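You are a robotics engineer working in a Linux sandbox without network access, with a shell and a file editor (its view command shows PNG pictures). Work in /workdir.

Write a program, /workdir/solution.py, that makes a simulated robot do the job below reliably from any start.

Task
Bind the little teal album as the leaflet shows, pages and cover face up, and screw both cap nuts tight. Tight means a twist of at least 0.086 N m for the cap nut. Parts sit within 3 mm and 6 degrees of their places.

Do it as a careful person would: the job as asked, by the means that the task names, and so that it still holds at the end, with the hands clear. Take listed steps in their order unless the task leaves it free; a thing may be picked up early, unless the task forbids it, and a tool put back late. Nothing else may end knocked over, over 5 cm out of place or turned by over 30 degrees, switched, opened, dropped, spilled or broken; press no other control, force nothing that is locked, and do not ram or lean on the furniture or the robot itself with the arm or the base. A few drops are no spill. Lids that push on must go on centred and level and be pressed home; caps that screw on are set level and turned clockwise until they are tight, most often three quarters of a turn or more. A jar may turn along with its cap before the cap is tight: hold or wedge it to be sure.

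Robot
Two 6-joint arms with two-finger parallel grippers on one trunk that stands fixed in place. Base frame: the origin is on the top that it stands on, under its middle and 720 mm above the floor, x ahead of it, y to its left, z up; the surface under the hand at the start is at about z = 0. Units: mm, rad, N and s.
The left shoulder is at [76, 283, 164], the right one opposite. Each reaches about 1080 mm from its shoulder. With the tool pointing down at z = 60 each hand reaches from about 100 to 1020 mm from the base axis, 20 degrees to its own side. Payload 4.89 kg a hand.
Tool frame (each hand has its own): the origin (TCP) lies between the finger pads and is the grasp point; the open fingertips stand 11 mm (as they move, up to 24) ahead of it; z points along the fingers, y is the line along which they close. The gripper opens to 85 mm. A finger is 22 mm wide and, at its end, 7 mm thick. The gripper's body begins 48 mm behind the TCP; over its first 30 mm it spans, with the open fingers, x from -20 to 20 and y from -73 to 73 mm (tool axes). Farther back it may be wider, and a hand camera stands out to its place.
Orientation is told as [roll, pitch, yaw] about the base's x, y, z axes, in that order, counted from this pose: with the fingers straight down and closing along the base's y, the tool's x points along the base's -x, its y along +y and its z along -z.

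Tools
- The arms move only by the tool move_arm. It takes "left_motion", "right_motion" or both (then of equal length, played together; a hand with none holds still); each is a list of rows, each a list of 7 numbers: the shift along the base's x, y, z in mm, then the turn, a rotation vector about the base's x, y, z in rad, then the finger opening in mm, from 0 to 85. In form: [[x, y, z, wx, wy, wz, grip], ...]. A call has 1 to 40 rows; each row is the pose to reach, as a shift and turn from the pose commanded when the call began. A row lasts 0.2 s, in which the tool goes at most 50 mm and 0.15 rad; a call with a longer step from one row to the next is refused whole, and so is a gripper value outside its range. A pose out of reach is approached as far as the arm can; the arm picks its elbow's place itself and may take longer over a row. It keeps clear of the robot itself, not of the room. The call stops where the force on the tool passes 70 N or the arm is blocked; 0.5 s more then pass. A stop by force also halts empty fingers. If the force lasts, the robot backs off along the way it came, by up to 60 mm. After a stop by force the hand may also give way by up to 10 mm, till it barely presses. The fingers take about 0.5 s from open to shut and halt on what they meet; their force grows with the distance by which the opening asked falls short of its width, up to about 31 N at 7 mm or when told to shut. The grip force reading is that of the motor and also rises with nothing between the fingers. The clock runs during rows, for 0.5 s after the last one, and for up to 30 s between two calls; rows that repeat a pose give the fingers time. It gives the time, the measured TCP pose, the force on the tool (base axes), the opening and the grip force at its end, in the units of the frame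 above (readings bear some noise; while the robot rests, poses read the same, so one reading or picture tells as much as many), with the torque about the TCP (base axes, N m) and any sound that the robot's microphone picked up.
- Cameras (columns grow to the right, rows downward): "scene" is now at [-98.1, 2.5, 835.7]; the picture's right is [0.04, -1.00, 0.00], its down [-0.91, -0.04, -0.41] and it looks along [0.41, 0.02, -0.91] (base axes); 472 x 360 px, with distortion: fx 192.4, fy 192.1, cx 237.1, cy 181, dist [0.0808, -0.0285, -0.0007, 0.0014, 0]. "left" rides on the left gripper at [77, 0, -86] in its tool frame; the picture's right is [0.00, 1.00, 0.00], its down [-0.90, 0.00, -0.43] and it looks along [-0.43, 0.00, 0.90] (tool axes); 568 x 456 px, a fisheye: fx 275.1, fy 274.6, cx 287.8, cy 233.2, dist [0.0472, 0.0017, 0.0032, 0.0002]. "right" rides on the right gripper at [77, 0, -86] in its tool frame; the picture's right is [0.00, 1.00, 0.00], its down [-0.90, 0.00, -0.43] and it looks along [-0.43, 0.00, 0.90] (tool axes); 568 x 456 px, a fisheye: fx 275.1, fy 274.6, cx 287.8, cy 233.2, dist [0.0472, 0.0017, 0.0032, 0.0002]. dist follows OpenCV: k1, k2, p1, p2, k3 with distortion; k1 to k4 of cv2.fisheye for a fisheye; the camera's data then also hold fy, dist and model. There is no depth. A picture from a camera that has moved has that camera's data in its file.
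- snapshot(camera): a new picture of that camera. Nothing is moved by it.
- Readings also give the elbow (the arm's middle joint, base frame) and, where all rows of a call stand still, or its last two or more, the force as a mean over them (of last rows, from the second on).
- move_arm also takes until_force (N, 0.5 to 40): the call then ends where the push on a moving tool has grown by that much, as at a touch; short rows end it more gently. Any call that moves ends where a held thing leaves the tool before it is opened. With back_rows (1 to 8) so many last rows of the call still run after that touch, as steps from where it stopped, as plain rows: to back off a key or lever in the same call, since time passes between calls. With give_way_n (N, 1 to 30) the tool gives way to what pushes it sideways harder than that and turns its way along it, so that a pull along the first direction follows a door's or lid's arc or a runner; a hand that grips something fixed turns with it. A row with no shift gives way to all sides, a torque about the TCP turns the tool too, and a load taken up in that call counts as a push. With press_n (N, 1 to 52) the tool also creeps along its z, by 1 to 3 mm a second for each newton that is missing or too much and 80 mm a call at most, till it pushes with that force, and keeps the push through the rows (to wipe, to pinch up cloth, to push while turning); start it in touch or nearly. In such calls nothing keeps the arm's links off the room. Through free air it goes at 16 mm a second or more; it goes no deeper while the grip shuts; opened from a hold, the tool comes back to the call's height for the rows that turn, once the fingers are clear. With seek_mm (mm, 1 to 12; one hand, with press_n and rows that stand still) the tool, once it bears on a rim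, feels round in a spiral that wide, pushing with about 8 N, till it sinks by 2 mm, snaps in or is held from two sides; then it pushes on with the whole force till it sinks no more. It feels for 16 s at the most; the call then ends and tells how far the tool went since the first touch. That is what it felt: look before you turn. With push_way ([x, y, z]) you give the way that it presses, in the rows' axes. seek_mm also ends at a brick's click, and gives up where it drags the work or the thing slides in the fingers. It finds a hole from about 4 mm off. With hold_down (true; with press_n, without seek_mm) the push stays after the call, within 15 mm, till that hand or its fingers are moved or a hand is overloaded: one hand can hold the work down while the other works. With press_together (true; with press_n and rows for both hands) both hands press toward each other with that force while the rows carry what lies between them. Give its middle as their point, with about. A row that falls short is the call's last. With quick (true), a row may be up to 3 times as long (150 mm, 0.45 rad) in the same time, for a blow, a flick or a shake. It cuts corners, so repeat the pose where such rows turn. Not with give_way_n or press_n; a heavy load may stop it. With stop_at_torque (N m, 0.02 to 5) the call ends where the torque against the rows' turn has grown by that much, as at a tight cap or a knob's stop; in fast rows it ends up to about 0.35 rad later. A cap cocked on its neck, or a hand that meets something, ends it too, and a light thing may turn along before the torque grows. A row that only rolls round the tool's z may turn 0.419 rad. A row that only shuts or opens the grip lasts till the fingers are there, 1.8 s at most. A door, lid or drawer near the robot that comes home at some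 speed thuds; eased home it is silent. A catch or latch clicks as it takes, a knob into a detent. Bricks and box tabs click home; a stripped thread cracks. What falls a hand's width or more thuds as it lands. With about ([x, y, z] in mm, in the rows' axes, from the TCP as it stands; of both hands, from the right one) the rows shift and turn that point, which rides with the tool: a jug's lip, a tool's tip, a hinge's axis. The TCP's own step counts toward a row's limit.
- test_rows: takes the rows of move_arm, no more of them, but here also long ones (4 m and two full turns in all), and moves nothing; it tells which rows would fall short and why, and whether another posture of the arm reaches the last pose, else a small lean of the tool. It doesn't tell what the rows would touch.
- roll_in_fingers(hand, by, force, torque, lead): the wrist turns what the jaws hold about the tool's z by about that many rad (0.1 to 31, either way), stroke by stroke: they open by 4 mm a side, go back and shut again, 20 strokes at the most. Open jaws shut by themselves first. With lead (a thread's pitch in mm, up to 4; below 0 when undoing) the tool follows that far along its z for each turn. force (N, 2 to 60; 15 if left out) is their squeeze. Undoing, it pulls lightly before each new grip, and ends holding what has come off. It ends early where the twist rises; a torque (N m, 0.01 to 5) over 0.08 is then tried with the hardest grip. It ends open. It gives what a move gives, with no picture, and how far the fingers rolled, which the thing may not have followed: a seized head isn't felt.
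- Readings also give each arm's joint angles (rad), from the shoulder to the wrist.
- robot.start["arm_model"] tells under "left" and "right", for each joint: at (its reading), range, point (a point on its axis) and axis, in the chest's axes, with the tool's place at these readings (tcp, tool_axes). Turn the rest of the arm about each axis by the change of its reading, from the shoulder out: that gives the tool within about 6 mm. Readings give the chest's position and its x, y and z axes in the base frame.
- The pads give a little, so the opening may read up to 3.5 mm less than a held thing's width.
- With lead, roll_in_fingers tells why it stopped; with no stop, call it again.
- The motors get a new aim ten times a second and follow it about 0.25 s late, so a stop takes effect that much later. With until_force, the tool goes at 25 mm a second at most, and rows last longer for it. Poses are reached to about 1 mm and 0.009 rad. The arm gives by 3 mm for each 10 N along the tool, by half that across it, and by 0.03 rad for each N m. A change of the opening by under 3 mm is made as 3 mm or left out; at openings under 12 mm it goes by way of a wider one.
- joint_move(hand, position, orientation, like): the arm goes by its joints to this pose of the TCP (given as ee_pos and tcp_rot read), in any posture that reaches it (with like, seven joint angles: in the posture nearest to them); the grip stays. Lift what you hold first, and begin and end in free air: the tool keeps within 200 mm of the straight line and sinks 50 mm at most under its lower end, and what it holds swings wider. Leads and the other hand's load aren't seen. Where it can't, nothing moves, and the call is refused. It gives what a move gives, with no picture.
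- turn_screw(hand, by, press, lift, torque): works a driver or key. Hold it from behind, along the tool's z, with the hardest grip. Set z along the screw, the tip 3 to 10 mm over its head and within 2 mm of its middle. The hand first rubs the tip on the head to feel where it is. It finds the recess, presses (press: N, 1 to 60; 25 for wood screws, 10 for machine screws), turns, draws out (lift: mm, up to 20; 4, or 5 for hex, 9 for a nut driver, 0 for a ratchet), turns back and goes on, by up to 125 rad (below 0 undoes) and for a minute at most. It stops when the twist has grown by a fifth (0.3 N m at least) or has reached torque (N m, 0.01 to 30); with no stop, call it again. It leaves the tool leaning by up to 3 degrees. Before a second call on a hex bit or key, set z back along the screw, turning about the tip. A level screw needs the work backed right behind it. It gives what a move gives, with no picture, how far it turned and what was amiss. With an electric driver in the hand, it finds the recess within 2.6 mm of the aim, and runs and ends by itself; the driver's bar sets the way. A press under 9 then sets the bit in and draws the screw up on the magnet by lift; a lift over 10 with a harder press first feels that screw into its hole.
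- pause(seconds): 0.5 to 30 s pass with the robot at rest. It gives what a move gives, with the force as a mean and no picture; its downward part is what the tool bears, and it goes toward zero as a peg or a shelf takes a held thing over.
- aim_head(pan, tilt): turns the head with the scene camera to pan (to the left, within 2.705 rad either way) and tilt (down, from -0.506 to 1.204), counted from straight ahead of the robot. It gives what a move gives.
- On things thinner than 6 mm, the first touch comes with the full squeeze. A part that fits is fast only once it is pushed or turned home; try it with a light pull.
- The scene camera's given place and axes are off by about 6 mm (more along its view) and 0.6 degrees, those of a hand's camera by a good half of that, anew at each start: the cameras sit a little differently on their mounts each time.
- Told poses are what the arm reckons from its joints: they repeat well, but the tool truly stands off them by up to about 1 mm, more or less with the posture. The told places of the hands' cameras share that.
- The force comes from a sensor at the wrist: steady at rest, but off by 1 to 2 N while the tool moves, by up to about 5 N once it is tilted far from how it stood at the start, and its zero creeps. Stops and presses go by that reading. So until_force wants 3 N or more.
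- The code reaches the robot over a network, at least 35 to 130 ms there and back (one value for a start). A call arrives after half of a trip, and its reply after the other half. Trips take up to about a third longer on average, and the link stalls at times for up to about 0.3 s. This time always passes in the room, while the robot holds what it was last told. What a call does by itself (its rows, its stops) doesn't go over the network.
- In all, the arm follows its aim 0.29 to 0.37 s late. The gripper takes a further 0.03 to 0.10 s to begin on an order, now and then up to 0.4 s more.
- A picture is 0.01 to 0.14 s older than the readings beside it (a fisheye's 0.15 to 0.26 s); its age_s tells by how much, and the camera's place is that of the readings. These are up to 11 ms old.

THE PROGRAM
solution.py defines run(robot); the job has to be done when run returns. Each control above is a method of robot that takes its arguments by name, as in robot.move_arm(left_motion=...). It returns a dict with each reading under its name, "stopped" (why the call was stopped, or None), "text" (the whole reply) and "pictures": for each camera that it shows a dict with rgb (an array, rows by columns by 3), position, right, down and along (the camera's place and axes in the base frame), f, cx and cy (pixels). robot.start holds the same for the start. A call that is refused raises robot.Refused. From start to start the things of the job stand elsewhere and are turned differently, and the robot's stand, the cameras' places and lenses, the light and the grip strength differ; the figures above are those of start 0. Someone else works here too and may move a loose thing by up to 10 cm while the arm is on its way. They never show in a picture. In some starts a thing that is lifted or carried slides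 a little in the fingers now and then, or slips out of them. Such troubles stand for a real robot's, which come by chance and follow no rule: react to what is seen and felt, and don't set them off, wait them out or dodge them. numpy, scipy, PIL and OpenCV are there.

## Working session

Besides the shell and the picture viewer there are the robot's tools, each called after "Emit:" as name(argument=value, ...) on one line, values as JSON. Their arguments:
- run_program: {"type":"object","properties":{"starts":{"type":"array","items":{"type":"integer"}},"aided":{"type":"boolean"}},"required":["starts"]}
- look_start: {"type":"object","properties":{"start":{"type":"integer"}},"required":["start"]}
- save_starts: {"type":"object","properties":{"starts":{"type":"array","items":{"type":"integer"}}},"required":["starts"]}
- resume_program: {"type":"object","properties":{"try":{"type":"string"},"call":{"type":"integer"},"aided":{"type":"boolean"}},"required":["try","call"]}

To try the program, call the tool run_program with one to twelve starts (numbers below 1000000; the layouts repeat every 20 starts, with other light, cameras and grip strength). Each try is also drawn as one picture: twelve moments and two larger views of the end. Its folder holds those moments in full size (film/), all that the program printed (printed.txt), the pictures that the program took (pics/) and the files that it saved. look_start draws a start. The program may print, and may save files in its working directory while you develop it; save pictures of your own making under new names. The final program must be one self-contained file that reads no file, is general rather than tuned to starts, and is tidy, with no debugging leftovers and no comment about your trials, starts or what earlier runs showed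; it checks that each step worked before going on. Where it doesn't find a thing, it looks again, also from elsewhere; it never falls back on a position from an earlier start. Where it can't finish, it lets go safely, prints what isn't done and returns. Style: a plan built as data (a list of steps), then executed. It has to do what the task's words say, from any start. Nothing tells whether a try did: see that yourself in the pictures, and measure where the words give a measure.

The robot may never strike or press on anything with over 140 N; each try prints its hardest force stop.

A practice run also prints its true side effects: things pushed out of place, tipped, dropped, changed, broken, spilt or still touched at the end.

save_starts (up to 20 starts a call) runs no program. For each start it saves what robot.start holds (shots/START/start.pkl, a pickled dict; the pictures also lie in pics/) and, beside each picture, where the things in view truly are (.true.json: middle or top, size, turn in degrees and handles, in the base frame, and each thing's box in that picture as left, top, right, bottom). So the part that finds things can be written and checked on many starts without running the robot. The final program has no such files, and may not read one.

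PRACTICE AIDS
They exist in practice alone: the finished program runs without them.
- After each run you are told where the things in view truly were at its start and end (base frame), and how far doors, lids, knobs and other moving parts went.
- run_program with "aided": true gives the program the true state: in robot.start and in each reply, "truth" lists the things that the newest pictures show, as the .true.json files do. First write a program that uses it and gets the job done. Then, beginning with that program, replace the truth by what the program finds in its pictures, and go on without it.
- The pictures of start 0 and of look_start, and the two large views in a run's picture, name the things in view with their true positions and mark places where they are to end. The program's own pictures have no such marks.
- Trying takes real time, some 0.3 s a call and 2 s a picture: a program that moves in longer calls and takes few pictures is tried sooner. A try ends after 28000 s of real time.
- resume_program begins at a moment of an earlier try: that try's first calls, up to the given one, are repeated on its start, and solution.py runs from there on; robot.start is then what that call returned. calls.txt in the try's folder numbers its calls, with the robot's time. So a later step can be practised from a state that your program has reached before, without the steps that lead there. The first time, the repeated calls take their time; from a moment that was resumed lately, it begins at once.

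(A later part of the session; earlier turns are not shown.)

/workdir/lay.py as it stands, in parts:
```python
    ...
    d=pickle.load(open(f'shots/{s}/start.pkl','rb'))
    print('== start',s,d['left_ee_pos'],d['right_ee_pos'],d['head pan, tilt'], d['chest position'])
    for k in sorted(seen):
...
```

Emit:
run_program(starts=[10,11,12,13,14,15,16,17,18,19], aided=true)

```text
start 10: the program ran to its end; ended at 21 s after 21 calls; force stops 0; side effects: none; picture: runs/005_start10/film.png
truly, at the start (base frame, mm): yellow album page middle [340.0, -255.0, 9.0], turned 53.0 degrees; spacer strip middle [210.0, 41.0, 7.0], turned 5.0 degrees; pink album page middle [461.0, 312.0, 8.0], turned 23.0 degrees; spacer strip middle [399.0, -451.0, 17.0], turned -166.0 degrees; cream album page middle [395.0, 105.0, 17.0], turned -91.0 degrees; front cover middle [290.0, -395.0, 18.0], turned -88.0 degrees; cap nut middle [213.0, -165.0, 9.0], turned 152.0 degrees; cap nut middle [397.0, -501.0, 12.0], turned 139.0 degrees; album leaflet middle [570.0, -65.0, 133.0], turned -90.0 degrees; iron heat dial middle [820.0, 45.0, 238.0], turned to 0.0 degrees (shut 0.0, open 270.0); iron middle [820.0, 60.0, 235.0], turned -90.0 degrees; quilt square middle [818.0, -382.0, 160.0], its own corners [[973.0, -210.0, 160.0], [669.0, -227.0, 163.0], [674.0, -534.0, 161.0], [977.0, -518.0, 167.0]], 100% lying open; album project board middle [340.0, -65.0, 8.0], turned -90.0 degrees; back cover middle [300.0, -65.0, 20.0], turned -90.0 degrees; ironing board middle [820.0, -350.0, -281.0], turned -90.0 degrees
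truly, at the end (base frame, mm): yellow album page middle [340.0, -255.0, 9.0], turned 53.0 degrees; spacer strip middle [210.0, 41.0, 7.0], turned 5.0 degrees; pink album page middle [461.0, 312.0, 8.0], turned 23.0 degrees; spacer strip middle [399.0, -451.0, 17.0], turned -166.0 degrees; cream album page middle [395.0, 105.0, 17.0], turned -91.0 degrees; front cover middle [290.0, -395.0, 18.0], turned -88.0 degrees; cap nut middle [213.0, -165.0, 9.0], turned 152.0 degrees; cap nut middle [397.0, -501.0, 12.0], turned 139.0 degrees; album project board middle [340.0, -65.0, 8.0], turned -90.0 degrees; back cover middle [300.0, -65.0, 20.0], turned -90.0 degrees; album leaflet middle [570.0, -65.0, 133.0], turned -90.0 degrees; iron middle [820.0, 60.0, 235.0], turned -90.0 degrees; iron heat dial middle [820.0, 45.0, 238.0], turned to 0.0 degrees (shut 0.0, open 270.0)
truly, parts that move: iron heat dial turns from 0 (shut) to 270 (open) degrees: 0 at the start, 0 to 0 on the way, 0 at the end

start 11: the program ran to its end; ended at 24 s after 21 calls; force stops 0; side effects: none; picture: runs/005_start11/film.png
truly, at the start (base frame, mm): yellow album page middle [380.0, -203.0, 16.0], turned -11.0 degrees; spacer strip middle [243.0, 99.0, 8.0], turned -15.0 degrees; pink album page middle [331.0, 245.0, 14.0], turned -164.0 degrees; spacer strip middle [426.0, -344.0, 13.0], turned 96.0 degrees; cream album page middle [397.0, 56.0, 17.0], turned -116.0 degrees; front cover middle [290.0, -395.0, 18.0], turned -88.0 degrees; cap nut middle [275.0, -289.0, 12.0], turned -147.0 degrees; cap nut middle [445.0, -422.0, 12.0], turned -53.0 degrees; quilt square middle [818.0, -382.0, 160.0], its own corners [[973.0, -210.0, 160.0], [669.0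, -228.0, 163.0], [674.0, -534.0, 161.0], [977.0, -518.0, 167.0]], 100% lying open; ironing board middle [820.0, -350.0, -281.0], turned -90.0 degrees; iron heat dial middle [820.0, 45.0, 238.0], turned to 0.0 degrees (shut 0.0, open 270.0); album leaflet middle [570.0, -65.0, 133.0], turned -90.0 degrees; iron middle [820.0, 60.0, 235.0], turned -90.0 degrees; album project board middle [340.0, -65.0, 8.0], turned -90.0 degrees; back cover middle [300.0, -65.0, 20.0], turned -90.0 degrees
truly, at the end (base frame, mm): yellow album page middle [380.0, -203.0, 16.0], turned -11.0 degrees; spacer strip middle [243.0, 99.0, 8.0], turned -15.0 degrees; pink album page middle [331.0, 245.0, 14.0], turned -164.0 degrees; spacer strip middle [426.0, -344.0, 13.0], turned 96.0 degrees; cream album page middle [397.0, 56.0, 17.0], turned -116.0 degrees; front cover middle [290.0, -395.0, 18.0], turned -88.0 degrees; cap nut middle [275.0, -289.0, 12.0], turned -147.0 degrees; cap nut middle [445.0, -422.0, 12.0], turned -53.0 degrees; album project board middle [340.0, -65.0, 8.0], turned -90.0 degrees; back cover middle [300.0, -65.0, 20.0], turned -90.0 degrees; album leaflet middle [570.0, -65.0, 133.0], turned -90.0 degrees; iron middle [820.0, 60.0, 235.0], turned -90.0 degrees; iron heat dial middle [820.0, 45.0, 238.0], turned to 0.0 degrees (shut 0.0, open 270.0)
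truly, parts that move: iron heat dial turns from 0 (shut) to 270 (open) degrees: 0 at the start, 0 to 0 on the way, 0 at the end

start 12: the program ran to its end; ended at 22 s after 21 calls; force stops 0; side effects: none; picture: runs/005_start12/film.png
truly, at the start (base frame, mm): yellow album page middle [417.0, -188.0, 19.0], turned -97.0 degrees; spacer strip middle [219.0, 133.0, 7.0], turned -82.0 degrees; pink album page middle [436.0, 240.0, 14.0], turned -134.0 degrees; spacer strip middle [371.0, -482.0, 8.0], turned 7.0 degrees; cream album page middle [391.0, 46.0, 16.0], turned -90.0 degrees; front cover middle [290.0, -395.0, 18.0], turned -88.0 degrees; cap nut middle [325.0, 80.0, 12.0], turned 2.0 degrees; cap nut middle [247.0, -40.0, 12.0], turned 107.0 degrees; album leaflet middle [570.0, -65.0, 133.0], turned -90.0 degrees; quilt square middle [818.0, -382.0, 160.0], its own corners [[973.0, -210.0, 160.0], [669.0, -228.0, 163.0], [674.0, -534.0, 161.0], [977.0, -518.0, 167.0]], 100% lying open; ironing board middle [820.0, -350.0, -281.0], turned -90.0 degrees; iron heat dial middle [820.0, 45.0, 238.0], turned to 0.0 degrees (shut 0.0, open 270.0); iron middle [820.0, 60.0, 235.0], turned -90.0 degrees; album project board middle [340.0, -65.0, 8.0], turned -90.0 degrees; back cover middle [300.0, -65.0, 20.0], turned -90.0 degrees
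truly, at the end (base frame, mm): yellow album page middle [417.0, -188.0, 19.0], turned -97.0 degrees; spacer strip middle [219.0, 133.0, 7.0], turned -82.0 degrees; pink album page middle [436.0, 240.0, 14.0], turned -134.0 degrees; spacer strip middle [371.0, -482.0, 8.0], turned 7.0 degrees; cream album page middle [391.0, 46.0, 16.0], turned -90.0 degrees; front cover middle [290.0, -395.0, 18.0], turned -88.0 degrees; cap nut middle [325.0, 80.0, 12.0], turned 2.0 degrees; cap nut middle [247.0, -40.0, 12.0], turned 107.0 degrees; album project board middle [340.0, -65.0, 8.0], turned -90.0 degrees; back cover middle [300.0, -65.0, 20.0], turned -90.0 degrees; album leaflet middle [570.0, -65.0, 133.0], turned -90.0 degrees; iron middle [820.0, 60.0, 235.0], turned -90.0 degrees; iron heat dial middle [820.0, 45.0, 238.0], turned to 0.0 degrees (shut 0.0, open 270.0)
truly, parts that move: iron heat dial turns from 0 (shut) to 270 (open) degrees: 0 at the start, 0 to 0 on the way, 0 at the end

start 13: the program ran to its end; ended at 24 s after 21 calls; force stops 0; side effects: none; picture: runs/005_start13/film.png
truly, at the start (base frame, mm): yellow album page middle [375.0, -196.0, 17.0], turned -162.0 degrees; spacer strip middle [375.0, 297.0, 15.0], turned 81.0 degrees; pink album page middle [208.0, 149.0, 8.0], turned 45.0 degrees; spacer strip middle [433.0, -435.0, 8.0], turned 89.0 degrees; cream album page middle [403.0, 27.0, 15.0], turned 113.0 degrees; front cover middle [290.0, -395.0, 18.0], turned -88.0 degrees; cap nut middle [223.0, -46.0, 12.0], turned 52.0 degrees; cap nut middle [226.0, -299.0, 12.0], turned 55.0 degrees; album leaflet middle [570.0, -65.0, 133.0], turned -90.0 degrees; quilt square middle [818.0, -382.0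, 160.0], its own corners [[973.0, -210.0, 160.0], [669.0, -227.0, 163.0], [674.0, -534.0, 161.0], [977.0, -518.0, 167.0]], 100% lying open; iron heat dial middle [820.0, 45.0, 238.0], turned to 0.0 degrees (shut 0.0, open 270.0); iron middle [820.0, 60.0, 235.0], turned -90.0 degrees; ironing board middle [820.0, -350.0, -281.0], turned -90.0 degrees; album project board middle [340.0, -65.0, 8.0], turned -90.0 degrees; back cover middle [300.0, -65.0, 20.0], turned -90.0 degrees
truly, at the end (base frame, mm): yellow album page middle [375.0, -196.0, 17.0], turned -162.0 degrees; spacer strip middle [375.0, 297.0, 15.0], turned 81.0 degrees; pink album page middle [208.0, 149.0, 8.0], turned 45.0 degrees; spacer strip middle [433.0, -435.0, 8.0], turned 89.0 degrees; cream album page middle [403.0, 27.0, 15.0], turned 113.0 degrees; front cover middle [290.0, -395.0, 18.0], turned -88.0 degrees; cap nut middle [223.0, -46.0, 12.0], turned 52.0 degrees; cap nut middle [226.0, -299.0, 12.0], turned 55.0 degrees; album project board middle [340.0, -65.0, 8.0], turned -90.0 degrees; back cover middle [300.0, -65.0, 20.0], turned -90.0 degrees; album leaflet middle [570.0, -65.0, 133.0], turned -90.0 degrees; iron middle [820.0, 60.0, 235.0], turned -90.0 degrees; iron heat dial middle [820.0, 45.0, 238.0], turned to 0.0 degrees (shut 0.0, open 270.0)
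truly, parts that move: iron heat dial turns from 0 (shut) to 270 (open) degrees: 0 at the start, 0 to 0 on the way, 0 at the end

start 14: the program ran to its end; ended at 22 s after 21 calls; force stops 0; side effects: none; picture: runs/005_start14/film.png
truly, at the start (base frame, mm): yellow album page middle [386.0, -287.0, 19.0], turned -93.0 degrees; spacer strip middle [394.0, 194.0, 18.0], turned 127.0 degrees; pink album page middle [393.0, 373.0, 9.0], turned 23.0 degrees; spacer strip middle [240.0, -237.0, 8.0], turned 2.0 degrees; cream album page middle [395.0, -6.0, 13.0], turned 67.0 degrees; front cover middle [290.0, -395.0, 18.0], turned -88.0 degrees; cap nut middle [222.0, -78.0, 12.0], turned 135.0 degrees; cap nut middle [466.0, -460.0, 9.0], turned -56.0 degrees; iron heat dial middle [820.0, 45.0, 238.0], turned to 0.0 degrees (shut 0.0, open 270.0); quilt square middle [818.0, -382.0, 160.0], its own corners [[973.0, -210.0, 160.0], [669.0, -227.0, 163.0], [674.0, -534.0, 161.0], [977.0, -518.0, 167.0]], 100% lying open; album leaflet middle [570.0, -65.0, 133.0], turned -90.0 degrees; iron middle [820.0, 60.0, 235.0], turned -90.0 degrees; ironing board middle [820.0, -350.0, -281.0], turned -90.0 degrees; album project board middle [340.0, -65.0, 8.0], turned -90.0 degrees; back cover middle [300.0, -65.0, 20.0], turned -90.0 degrees
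truly, at the end (base frame, mm): yellow album page middle [386.0, -287.0, 19.0], turned -93.0 degrees; spacer strip middle [394.0, 194.0, 18.0], turned 127.0 degrees; pink album page middle [393.0, 373.0, 9.0], turned 23.0 degrees; spacer strip middle [240.0, -237.0, 8.0], turned 2.0 degrees; cream album page middle [395.0, -6.0, 13.0], turned 67.0 degrees; front cover middle [290.0, -395.0, 18.0], turned -88.0 degrees; cap nut middle [222.0, -78.0, 12.0], turned 135.0 degrees; cap nut middle [466.0, -460.0, 9.0], turned -56.0 degrees; album project board middle [340.0, -65.0, 8.0], turned -90.0 degrees; back cover middle [300.0, -65.0, 20.0], turned -90.0 degrees; album leaflet middle [570.0, -65.0, 133.0], turned -90.0 degrees; iron middle [820.0, 60.0, 235.0], turned -90.0 degrees; iron heat dial middle [820.0, 45.0, 238.0], turned to 0.0 degrees (shut 0.0, open 270.0)
truly, parts that move: iron heat dial turns from 0 (shut) to 270 (open) degrees: 0 at the start, 0 to 0 on the way, 0 at the end

start 15: the program ran to its end; ended at 21 s after 21 calls; force stops 0; side effects: none; picture: runs/005_start15/film.png
truly, at the start (base frame, mm): yellow album page middle [374.0, -158.0, 15.0], turned -39.0 degrees; spacer strip middle [291.0, 205.0, 18.0], turned 64.0 degrees; pink album page middle [418.0, 349.0, 14.0], turned -180.0 degrees; spacer strip middle [215.0, -249.0, 12.0], turned 134.0 degrees; cream album page middle [378.0, 183.0, 15.0], turned 32.0 degrees; front cover middle [290.0, -345.0, 18.0], turned -88.0 degrees; cap nut middle [247.0, -134.0, 12.0], turned -79.0 degrees; cap nut middle [246.0, 1.0, 12.0], turned -134.0 degrees; quilt square middle [818.0, -332.0, 160.0], its own corners [[973.0, -160.0, 160.0], [669.0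, -178.0, 163.0], [674.0, -484.0, 161.0], [977.0, -468.0, 167.0]], 100% lying open; ironing board middle [820.0, -300.0, -281.0], turned -90.0 degrees; album leaflet middle [570.0, -15.0, 133.0], turned -90.0 degrees; iron heat dial middle [820.0, 95.0, 238.0], turned to 0.0 degrees (shut 0.0, open 270.0); iron middle [820.0, 110.0, 235.0], turned -90.0 degrees; album project board middle [340.0, -15.0, 8.0], turned -90.0 degrees
truly, at the end (base frame, mm): yellow album page middle [374.0, -158.0, 15.0], turned -39.0 degrees; spacer strip middle [291.0, 205.0, 18.0], turned 64.0 degrees; pink album page middle [418.0, 349.0, 14.0], turned -180.0 degrees; spacer strip middle [215.0, -249.0, 12.0], turned 134.0 degrees; cream album page middle [378.0, 183.0, 15.0], turned 32.0 degrees; front cover middle [290.0, -345.0, 18.0], turned -88.0 degrees; cap nut middle [247.0, -134.0, 12.0], turned -79.0 degrees; cap nut middle [246.0, 1.0, 12.0], turned -134.0 degrees; album project board middle [340.0, -15.0, 8.0], turned -90.0 degrees; back cover middle [300.0, -15.0, 20.0], turned -90.0 degrees; album leaflet middle [570.0, -15.0, 133.0], turned -90.0 degrees; iron middle [820.0, 110.0, 235.0], turned -90.0 degrees; iron heat dial middle [820.0, 95.0, 238.0], turned to 0.0 degrees (shut 0.0, open 270.0)
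truly, parts that move: iron heat dial turns from 0 (shut) to 270 (open) degrees: 0 at the start, 0 to 0 on the way, 0 at the end

start 16: the program ran to its end; ended at 22 s after 21 calls; force stops 0; side effects: none; picture: runs/005_start16/film.png
truly, at the start (base frame, mm): yellow album page middle [347.0, -206.0, 16.0], turned 91.0 degrees; spacer strip middle [284.0, 141.0, 8.0], turned -76.0 degrees; pink album page middle [385.0, 389.0, 14.0], turned 128.0 degrees; spacer strip middle [411.0, -418.0, 7.0], turned 8.0 degrees; cream album page middle [345.0, 155.0, 17.0], turned -91.0 degrees; front cover middle [240.0, -345.0, 18.0], turned -88.0 degrees; cap nut middle [310.0, -303.0, 12.0], turned 173.0 degrees; cap nut middle [302.0, -345.0, 12.0], turned 111.0 degrees; iron heat dial middle [770.0, 95.0, 238.0], turned to 0.0 degrees (shut 0.0, open 270.0); album leaflet middle [529.0, 57.0, 133.0], turned -90.0 degrees; iron middle [770.0, 110.0, 235.0], turned -90.0 degrees; quilt square middle [768.0, -332.0, 160.0], its own corners [[923.0, -160.0, 160.0], [619.0, -178.0, 163.0], [624.0, -484.0, 161.0], [927.0, -468.0, 167.0]], 100% lying open; ironing board middle [770.0, -300.0, -281.0], turned -90.0 degrees; album project board middle [290.0, -15.0, 8.0], turned -90.0 degrees; back cover middle [250.0, -15.0, 20.0], turned -90.0 degrees
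truly, at the end (base frame, mm): yellow album page middle [347.0, -206.0, 16.0], turned 91.0 degrees; spacer strip middle [284.0, 141.0, 8.0], turned -76.0 degrees; pink album page middle [385.0, 389.0, 14.0], turned 128.0 degrees; spacer strip middle [411.0, -418.0, 7.0], turned 8.0 degrees; cream album page middle [345.0, 155.0, 17.0], turned -91.0 degrees; front cover middle [240.0, -345.0, 18.0], turned -88.0 degrees; cap nut middle [310.0, -303.0, 12.0], turned 173.0 degrees; cap nut middle [302.0, -345.0, 12.0], turned 111.0 degrees; album leaflet middle [529.0, 57.0, 133.0], turned -90.0 degrees; album project board middle [290.0, -15.0, 8.0], turned -90.0 degrees; back cover middle [250.0, -15.0, 20.0], turned -90.0 degrees; iron middle [770.0, 110.0, 235.0], turned -90.0 degrees; iron heat dial middle [770.0, 95.0, 238.0], turned to 0.0 degrees (shut 0.0, open 270.0); quilt square middle [768.0, -332.0, 160.0], its own corners [[923.0, -160.0, 160.0], [619.0, -178.0, 163.0], [624.0, -484.0, 161.0], [927.0, -468.0, 167.0]], 100% lying open
truly, parts that move: iron heat dial turns from 0 (shut) to 270 (open) degrees: 0 at the start, 0 to 0 on the way, 0 at the end

start 17: the program ran to its end; ended at 21 s after 21 calls; force stops 0; side effects: none; picture: runs/005_start17/film.png
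truly, at the start (base frame, mm): yellow album page middle [362.0, -238.0, 14.0], turned -29.0 degrees; spacer strip middle [409.0, 178.0, 8.0], turned 4.0 degrees; pink album page middle [426.0, 256.0, 15.0], turned 28.0 degrees; spacer strip middle [326.0, -436.0, 19.0], turned -118.0 degrees; cream album page middle [343.0, 91.0, 12.0], turned 63.0 degrees; front cover middle [290.0, -395.0, 18.0], turned -88.0 degrees; cap nut middle [228.0, 26.0, 12.0], turned -76.0 degrees; cap nut middle [213.0, -139.0, 9.0], turned -54.0 degrees; album leaflet middle [570.0, -65.0, 133.0], turned -90.0 degrees; quilt square middle [818.0, -382.0, 160.0], its own corners [[973.0, -210.0, 160.0], [669.0, -228.0, 163.0], [674.0, -534.0, 161.0], [977.0, -518.0, 167.0]], 100% lying open; ironing board middle [820.0, -350.0, -281.0], turned -90.0 degrees; iron heat dial middle [820.0, 45.0, 238.0], turned to 0.0 degrees (shut 0.0, open 270.0); iron middle [820.0, 60.0, 235.0], turned -90.0 degrees; album project board middle [340.0, -65.0, 8.0], turned -90.0 degrees; back cover middle [300.0, -65.0, 20.0], turned -90.0 degrees
truly, at the end (base frame, mm): yellow album page middle [362.0, -238.0, 14.0], turned -29.0 degrees; spacer strip middle [409.0, 178.0, 8.0], turned 4.0 degrees; pink album page middle [426.0, 256.0, 15.0], turned 28.0 degrees; spacer strip middle [326.0, -436.0, 19.0], turned -118.0 degrees; cream album page middle [343.0, 91.0, 12.0], turned 63.0 degrees; front cover middle [290.0, -395.0, 18.0], turned -88.0 degrees; cap nut middle [228.0, 26.0, 12.0], turned -76.0 degrees; cap nut middle [213.0, -139.0, 9.0], turned -54.0 degrees; album project board middle [340.0, -65.0, 8.0], turned -90.0 degrees; back cover middle [300.0, -65.0, 20.0], turned -90.0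 degrees; album leaflet middle [570.0, -65.0, 133.0], turned -90.0 degrees; iron middle [820.0, 60.0, 235.0], turned -90.0 degrees; iron heat dial middle [820.0, 45.0, 238.0], turned to 0.0 degrees (shut 0.0, open 270.0)
truly, parts that move: iron heat dial turns from 0 (shut) to 270 (open) degrees: 0 at the start, 0 to 0 on the way, 0 at the end

start 18: the program ran to its end; ended at 22 s after 21 calls; force stops 0; side effects: none; picture: runs/005_start18/film.png
truly, at the start (base frame, mm): yellow album page middle [380.0, -216.0, 16.0], turned 48.0 degrees; spacer strip middle [251.0, 177.0, 12.0], turned -16.0 degrees; pink album page middle [468.0, 238.0, 8.0], turned 111.0 degrees; spacer strip middle [332.0, -360.0, 18.0], turned 144.0 degrees; cream album page middle [421.0, 76.0, 15.0], turned -94.0 degrees; front cover middle [290.0, -395.0, 18.0], turned -88.0 degrees; cap nut middle [324.0, 61.0, 12.0], turned -175.0 degrees; cap nut middle [245.0, -242.0, 12.0], turned -68.0 degrees; album leaflet middle [570.0, -65.0, 133.0], turned -90.0 degrees; quilt square middle [818.0, -382.0, 160.0], its own corners [[973.0, -210.0, 160.0], [669.0, -228.0, 163.0], [674.0, -534.0, 161.0], [977.0, -518.0, 167.0]], 100% lying open; ironing board middle [820.0, -350.0, -281.0], turned -90.0 degrees; album project board middle [340.0, -65.0, 8.0], turned -90.0 degrees; iron heat dial middle [820.0, 45.0, 238.0], turned to 0.0 degrees (shut 0.0, open 270.0); back cover middle [300.0, -65.0, 20.0], turned -90.0 degrees; iron middle [820.0, 60.0, 235.0], turned -90.0 degrees
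truly, at the end (base frame, mm): yellow album page middle [380.0, -216.0, 16.0], turned 48.0 degrees; spacer strip middle [251.0, 177.0, 12.0], turned -16.0 degrees; pink album page middle [468.0, 238.0, 8.0], turned 111.0 degrees; spacer strip middle [332.0, -360.0, 18.0], turned 144.0 degrees; cream album page middle [421.0, 76.0, 15.0], turned -94.0 degrees; front cover middle [290.0, -395.0, 18.0], turned -88.0 degrees; cap nut middle [324.0, 61.0, 12.0], turned -175.0 degrees; cap nut middle [245.0, -242.0, 12.0], turned -68.0 degrees; album project board middle [340.0, -65.0, 8.0], turned -90.0 degrees; back cover middle [300.0, -65.0, 20.0], turned -90.0 degrees; album leaflet middle [570.0, -65.0, 133.0], turned -90.0 degrees; iron middle [820.0, 60.0, 235.0], turned -90.0 degrees; iron heat dial middle [820.0, 45.0, 238.0], turned to 0.0 degrees (shut 0.0, open 270.0)
truly, parts that move: iron heat dial turns from 0 (shut) to 270 (open) degrees: 0 at the start, 0 to 0 on the way, 0 at the end

start 19: the program ran to its end; ended at 21 s after 21 calls; force stops 0; side effects: none; picture: runs/005_start19/film.png
truly, at the start (base frame, mm): yellow album page middle [404.0, -160.0, 16.0], turned -105.0 degrees; spacer strip middle [304.0, 158.0, 13.0], turned -116.0 degrees; pink album page middle [393.0, 299.0, 16.0], turned 102.0 degrees; spacer strip middle [444.0, -366.0, 8.0], turned -176.0 degrees; cream album page middle [374.0, 55.0, 17.0], turned 92.0 degrees; front cover middle [290.0, -395.0, 18.0], turned -88.0 degrees; cap nut middle [316.0, -196.0, 12.0], turned 135.0 degrees; cap nut middle [213.0, -267.0, 9.0], turned -146.0 degrees; quilt square middle [818.0, -382.0, 160.0], its own corners [[973.0, -210.0, 160.0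], [669.0, -228.0, 163.0], [674.0, -534.0, 161.0], [977.0, -518.0, 167.0]], 100% lying open; album leaflet middle [570.0, -65.0, 133.0], turned -90.0 degrees; iron heat dial middle [820.0, 45.0, 238.0], turned to 0.0 degrees (shut 0.0, open 270.0); ironing board middle [820.0, -350.0, -281.0], turned -90.0 degrees; iron middle [820.0, 60.0, 235.0], turned -90.0 degrees; album project board middle [340.0, -65.0, 8.0], turned -90.0 degrees; back cover middle [300.0, -65.0, 20.0], turned -90.0 degrees
truly, at the end (base frame, mm): yellow album page middle [404.0, -160.0, 16.0], turned -105.0 degrees; spacer strip middle [304.0, 158.0, 13.0], turned -116.0 degrees; pink album page middle [393.0, 299.0, 16.0], turned 102.0 degrees; spacer strip middle [444.0, -366.0, 8.0], turned -176.0 degrees; cream album page middle [374.0, 55.0, 17.0], turned 92.0 degrees; front cover middle [290.0, -395.0, 18.0], turned -88.0 degrees; cap nut middle [316.0, -196.0, 12.0], turned 135.0 degrees; cap nut middle [213.0, -267.0, 9.0], turned -146.0 degrees; album project board middle [340.0, -65.0, 8.0], turned -90.0 degrees; back cover middle [300.0, -65.0, 20.0], turned -90.0 degrees; album leaflet middle [570.0, -65.0, 133.0], turned -90.0 degrees; iron middle [820.0, 60.0, 235.0], turned -90.0 degrees; iron heat dial middle [820.0, 45.0, 238.0], turned to 0.0 degrees (shut 0.0, open 270.0)
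truly, parts that move: iron heat dial turns from 0 (shut) to 270 (open) degrees: 0 at the start, 0 to 0 on the way, 0 at the end
```

```bash
cd /workdir; cat > dev/cam.py <<'E'
import numpy as np, cv2, pickle, glob
def project(pic, P):
    P = np.asarray(P, float)
    d = P - pic['position']
    x, y, z = d @ pic['right'], d @ pic['down'], d @ pic['along']
    k = pic['dist']
    if pic['model'] == 'fisheye':
        r = np.hypot(x, y) + 1e-12
        t = np.arctan2(r, z); t2 = t * t
        s = t * (1 + t2 * (k[0] + t2 * (k[1] + t2 * (k[2] + t2 * k[3])))) / r
        return np.stack([pic['f'] * x * s + pic['cx'], pic['fy'] * y * s + pic['cy']], -1)
    x = x / z; y = y / z; r2 = x * x + y * y
    s = 1 + r2 * (k[0] + r2 * (k[1] + r2 * k[4]))
    return np.stack([pic['f'] * (x * s + 2 * k[2] * x * y + k[3] * (r2 + 2 * x * x)) + pic['cx'], pic['fy'] * (y * s + k[2] * (r2 + 2 * y * y) + 2 * k[3] * x * y) + pic['cy']], -1)
def rays(pic, uv):
    uv = np.asarray(uv, float)
    x = (uv[..., 0] - pic['cx']) / pic['f']; y = (uv[..., 1] - pic['cy']) / pic['fy']
    rd = np.hypot(x, y) + 1e-12; t = rd.copy(); k = pic['dist']
    for _ in range(6):
        t2 = t * t
        t = t - (t * (1 + t2 * (k[0] + t2 * (k[1] + t2 * (k[2] + t2 * k[3])))) - rd) / (1 + t2 * (3 * k[0] + t2 * (5 * k[1] + t2 * (7 * k[2] + t2 * 9 * k[3]))))
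    s = np.sin(t) / rd
    return (x * s)[..., None] * pic['right'] + (y * s)[..., None] * pic['down'] + np.cos(t)[..., None] * pic['along']
def ortho(pic, x0, x1, y0, y1, z, res):
    xs = np.arange(x1, x0, -res); ys = np.arange(y1, y0, -res)
    X, Y = np.meshgrid(xs, ys, indexing='ij')
    uv = project(pic, np.stack([X, Y, np.full_like(X, z)], -1)).astype(np.float32)
    return cv2.remap(pic['rgb'], uv[..., 0], uv[..., 1], cv2.INTER_CUBIC), X, Y
def load(run): return pickle.load(open(run + '/shots.pkl', 'rb'))
E
cat > dev/mos.py <<'E'
import sys; sys.path.insert(0,'dev')
from cam import *
ims=[]
for s in map(int,sys.argv[2:]):
    sh=[a for a in load(glob.glob(f'runs/00[45]_start{s}')[0]) if a['tag']=='survey']
    best=None
    for a in sh:
        im,X,Y=ortho(a['pic'],110,545,-560,500,10,1.2)
        d=np.abs(Y-a['pic']['position'][1])
        if best is None: best=d;out=im
        else:
            out[d<best]=im[d<best];best=np.minimum(best,d)
    out=out[...,::-1].copy(); cv2.putText(out,str(s),(5,25),0,0.9,(0,255,255),2); ims.append(out)
cv2.imwrite(sys.argv[1],np.vstack([np.hstack(ims[i:i+2]) for i in range(0,len(ims),2)]))
E
python3 dev/mos.py pics/a1.png 0 1 2 3 4 5 6 7; python3 dev/mos.py pics/a2.png 8 9 10 11 12 13 ; python3 dev/mos.py pics/a3.png 14 15 16 17 18 19
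python3 - <<'E'
import sys; sys.path.insert(0,'dev')
from cam import *
ims=[]
for s in range(20):
    sh=load(glob.glob(f'runs/00[45]_start{s}')[0])
    a=sh[1 if s in (9,16) else 0]['pic']['rgb'][::-1,::-1,::-1][100:400,60:480].copy()
    cv2.putText(a,str(s),(5,25),0,0.9,(0,255,255),2); ims.append(a)
cv2.imwrite('pics/leaf.png',np.vstack([np.hstack(ims[i:i+4]) for i in range(0,20,4)]))
E
```

```text
(no output)
```

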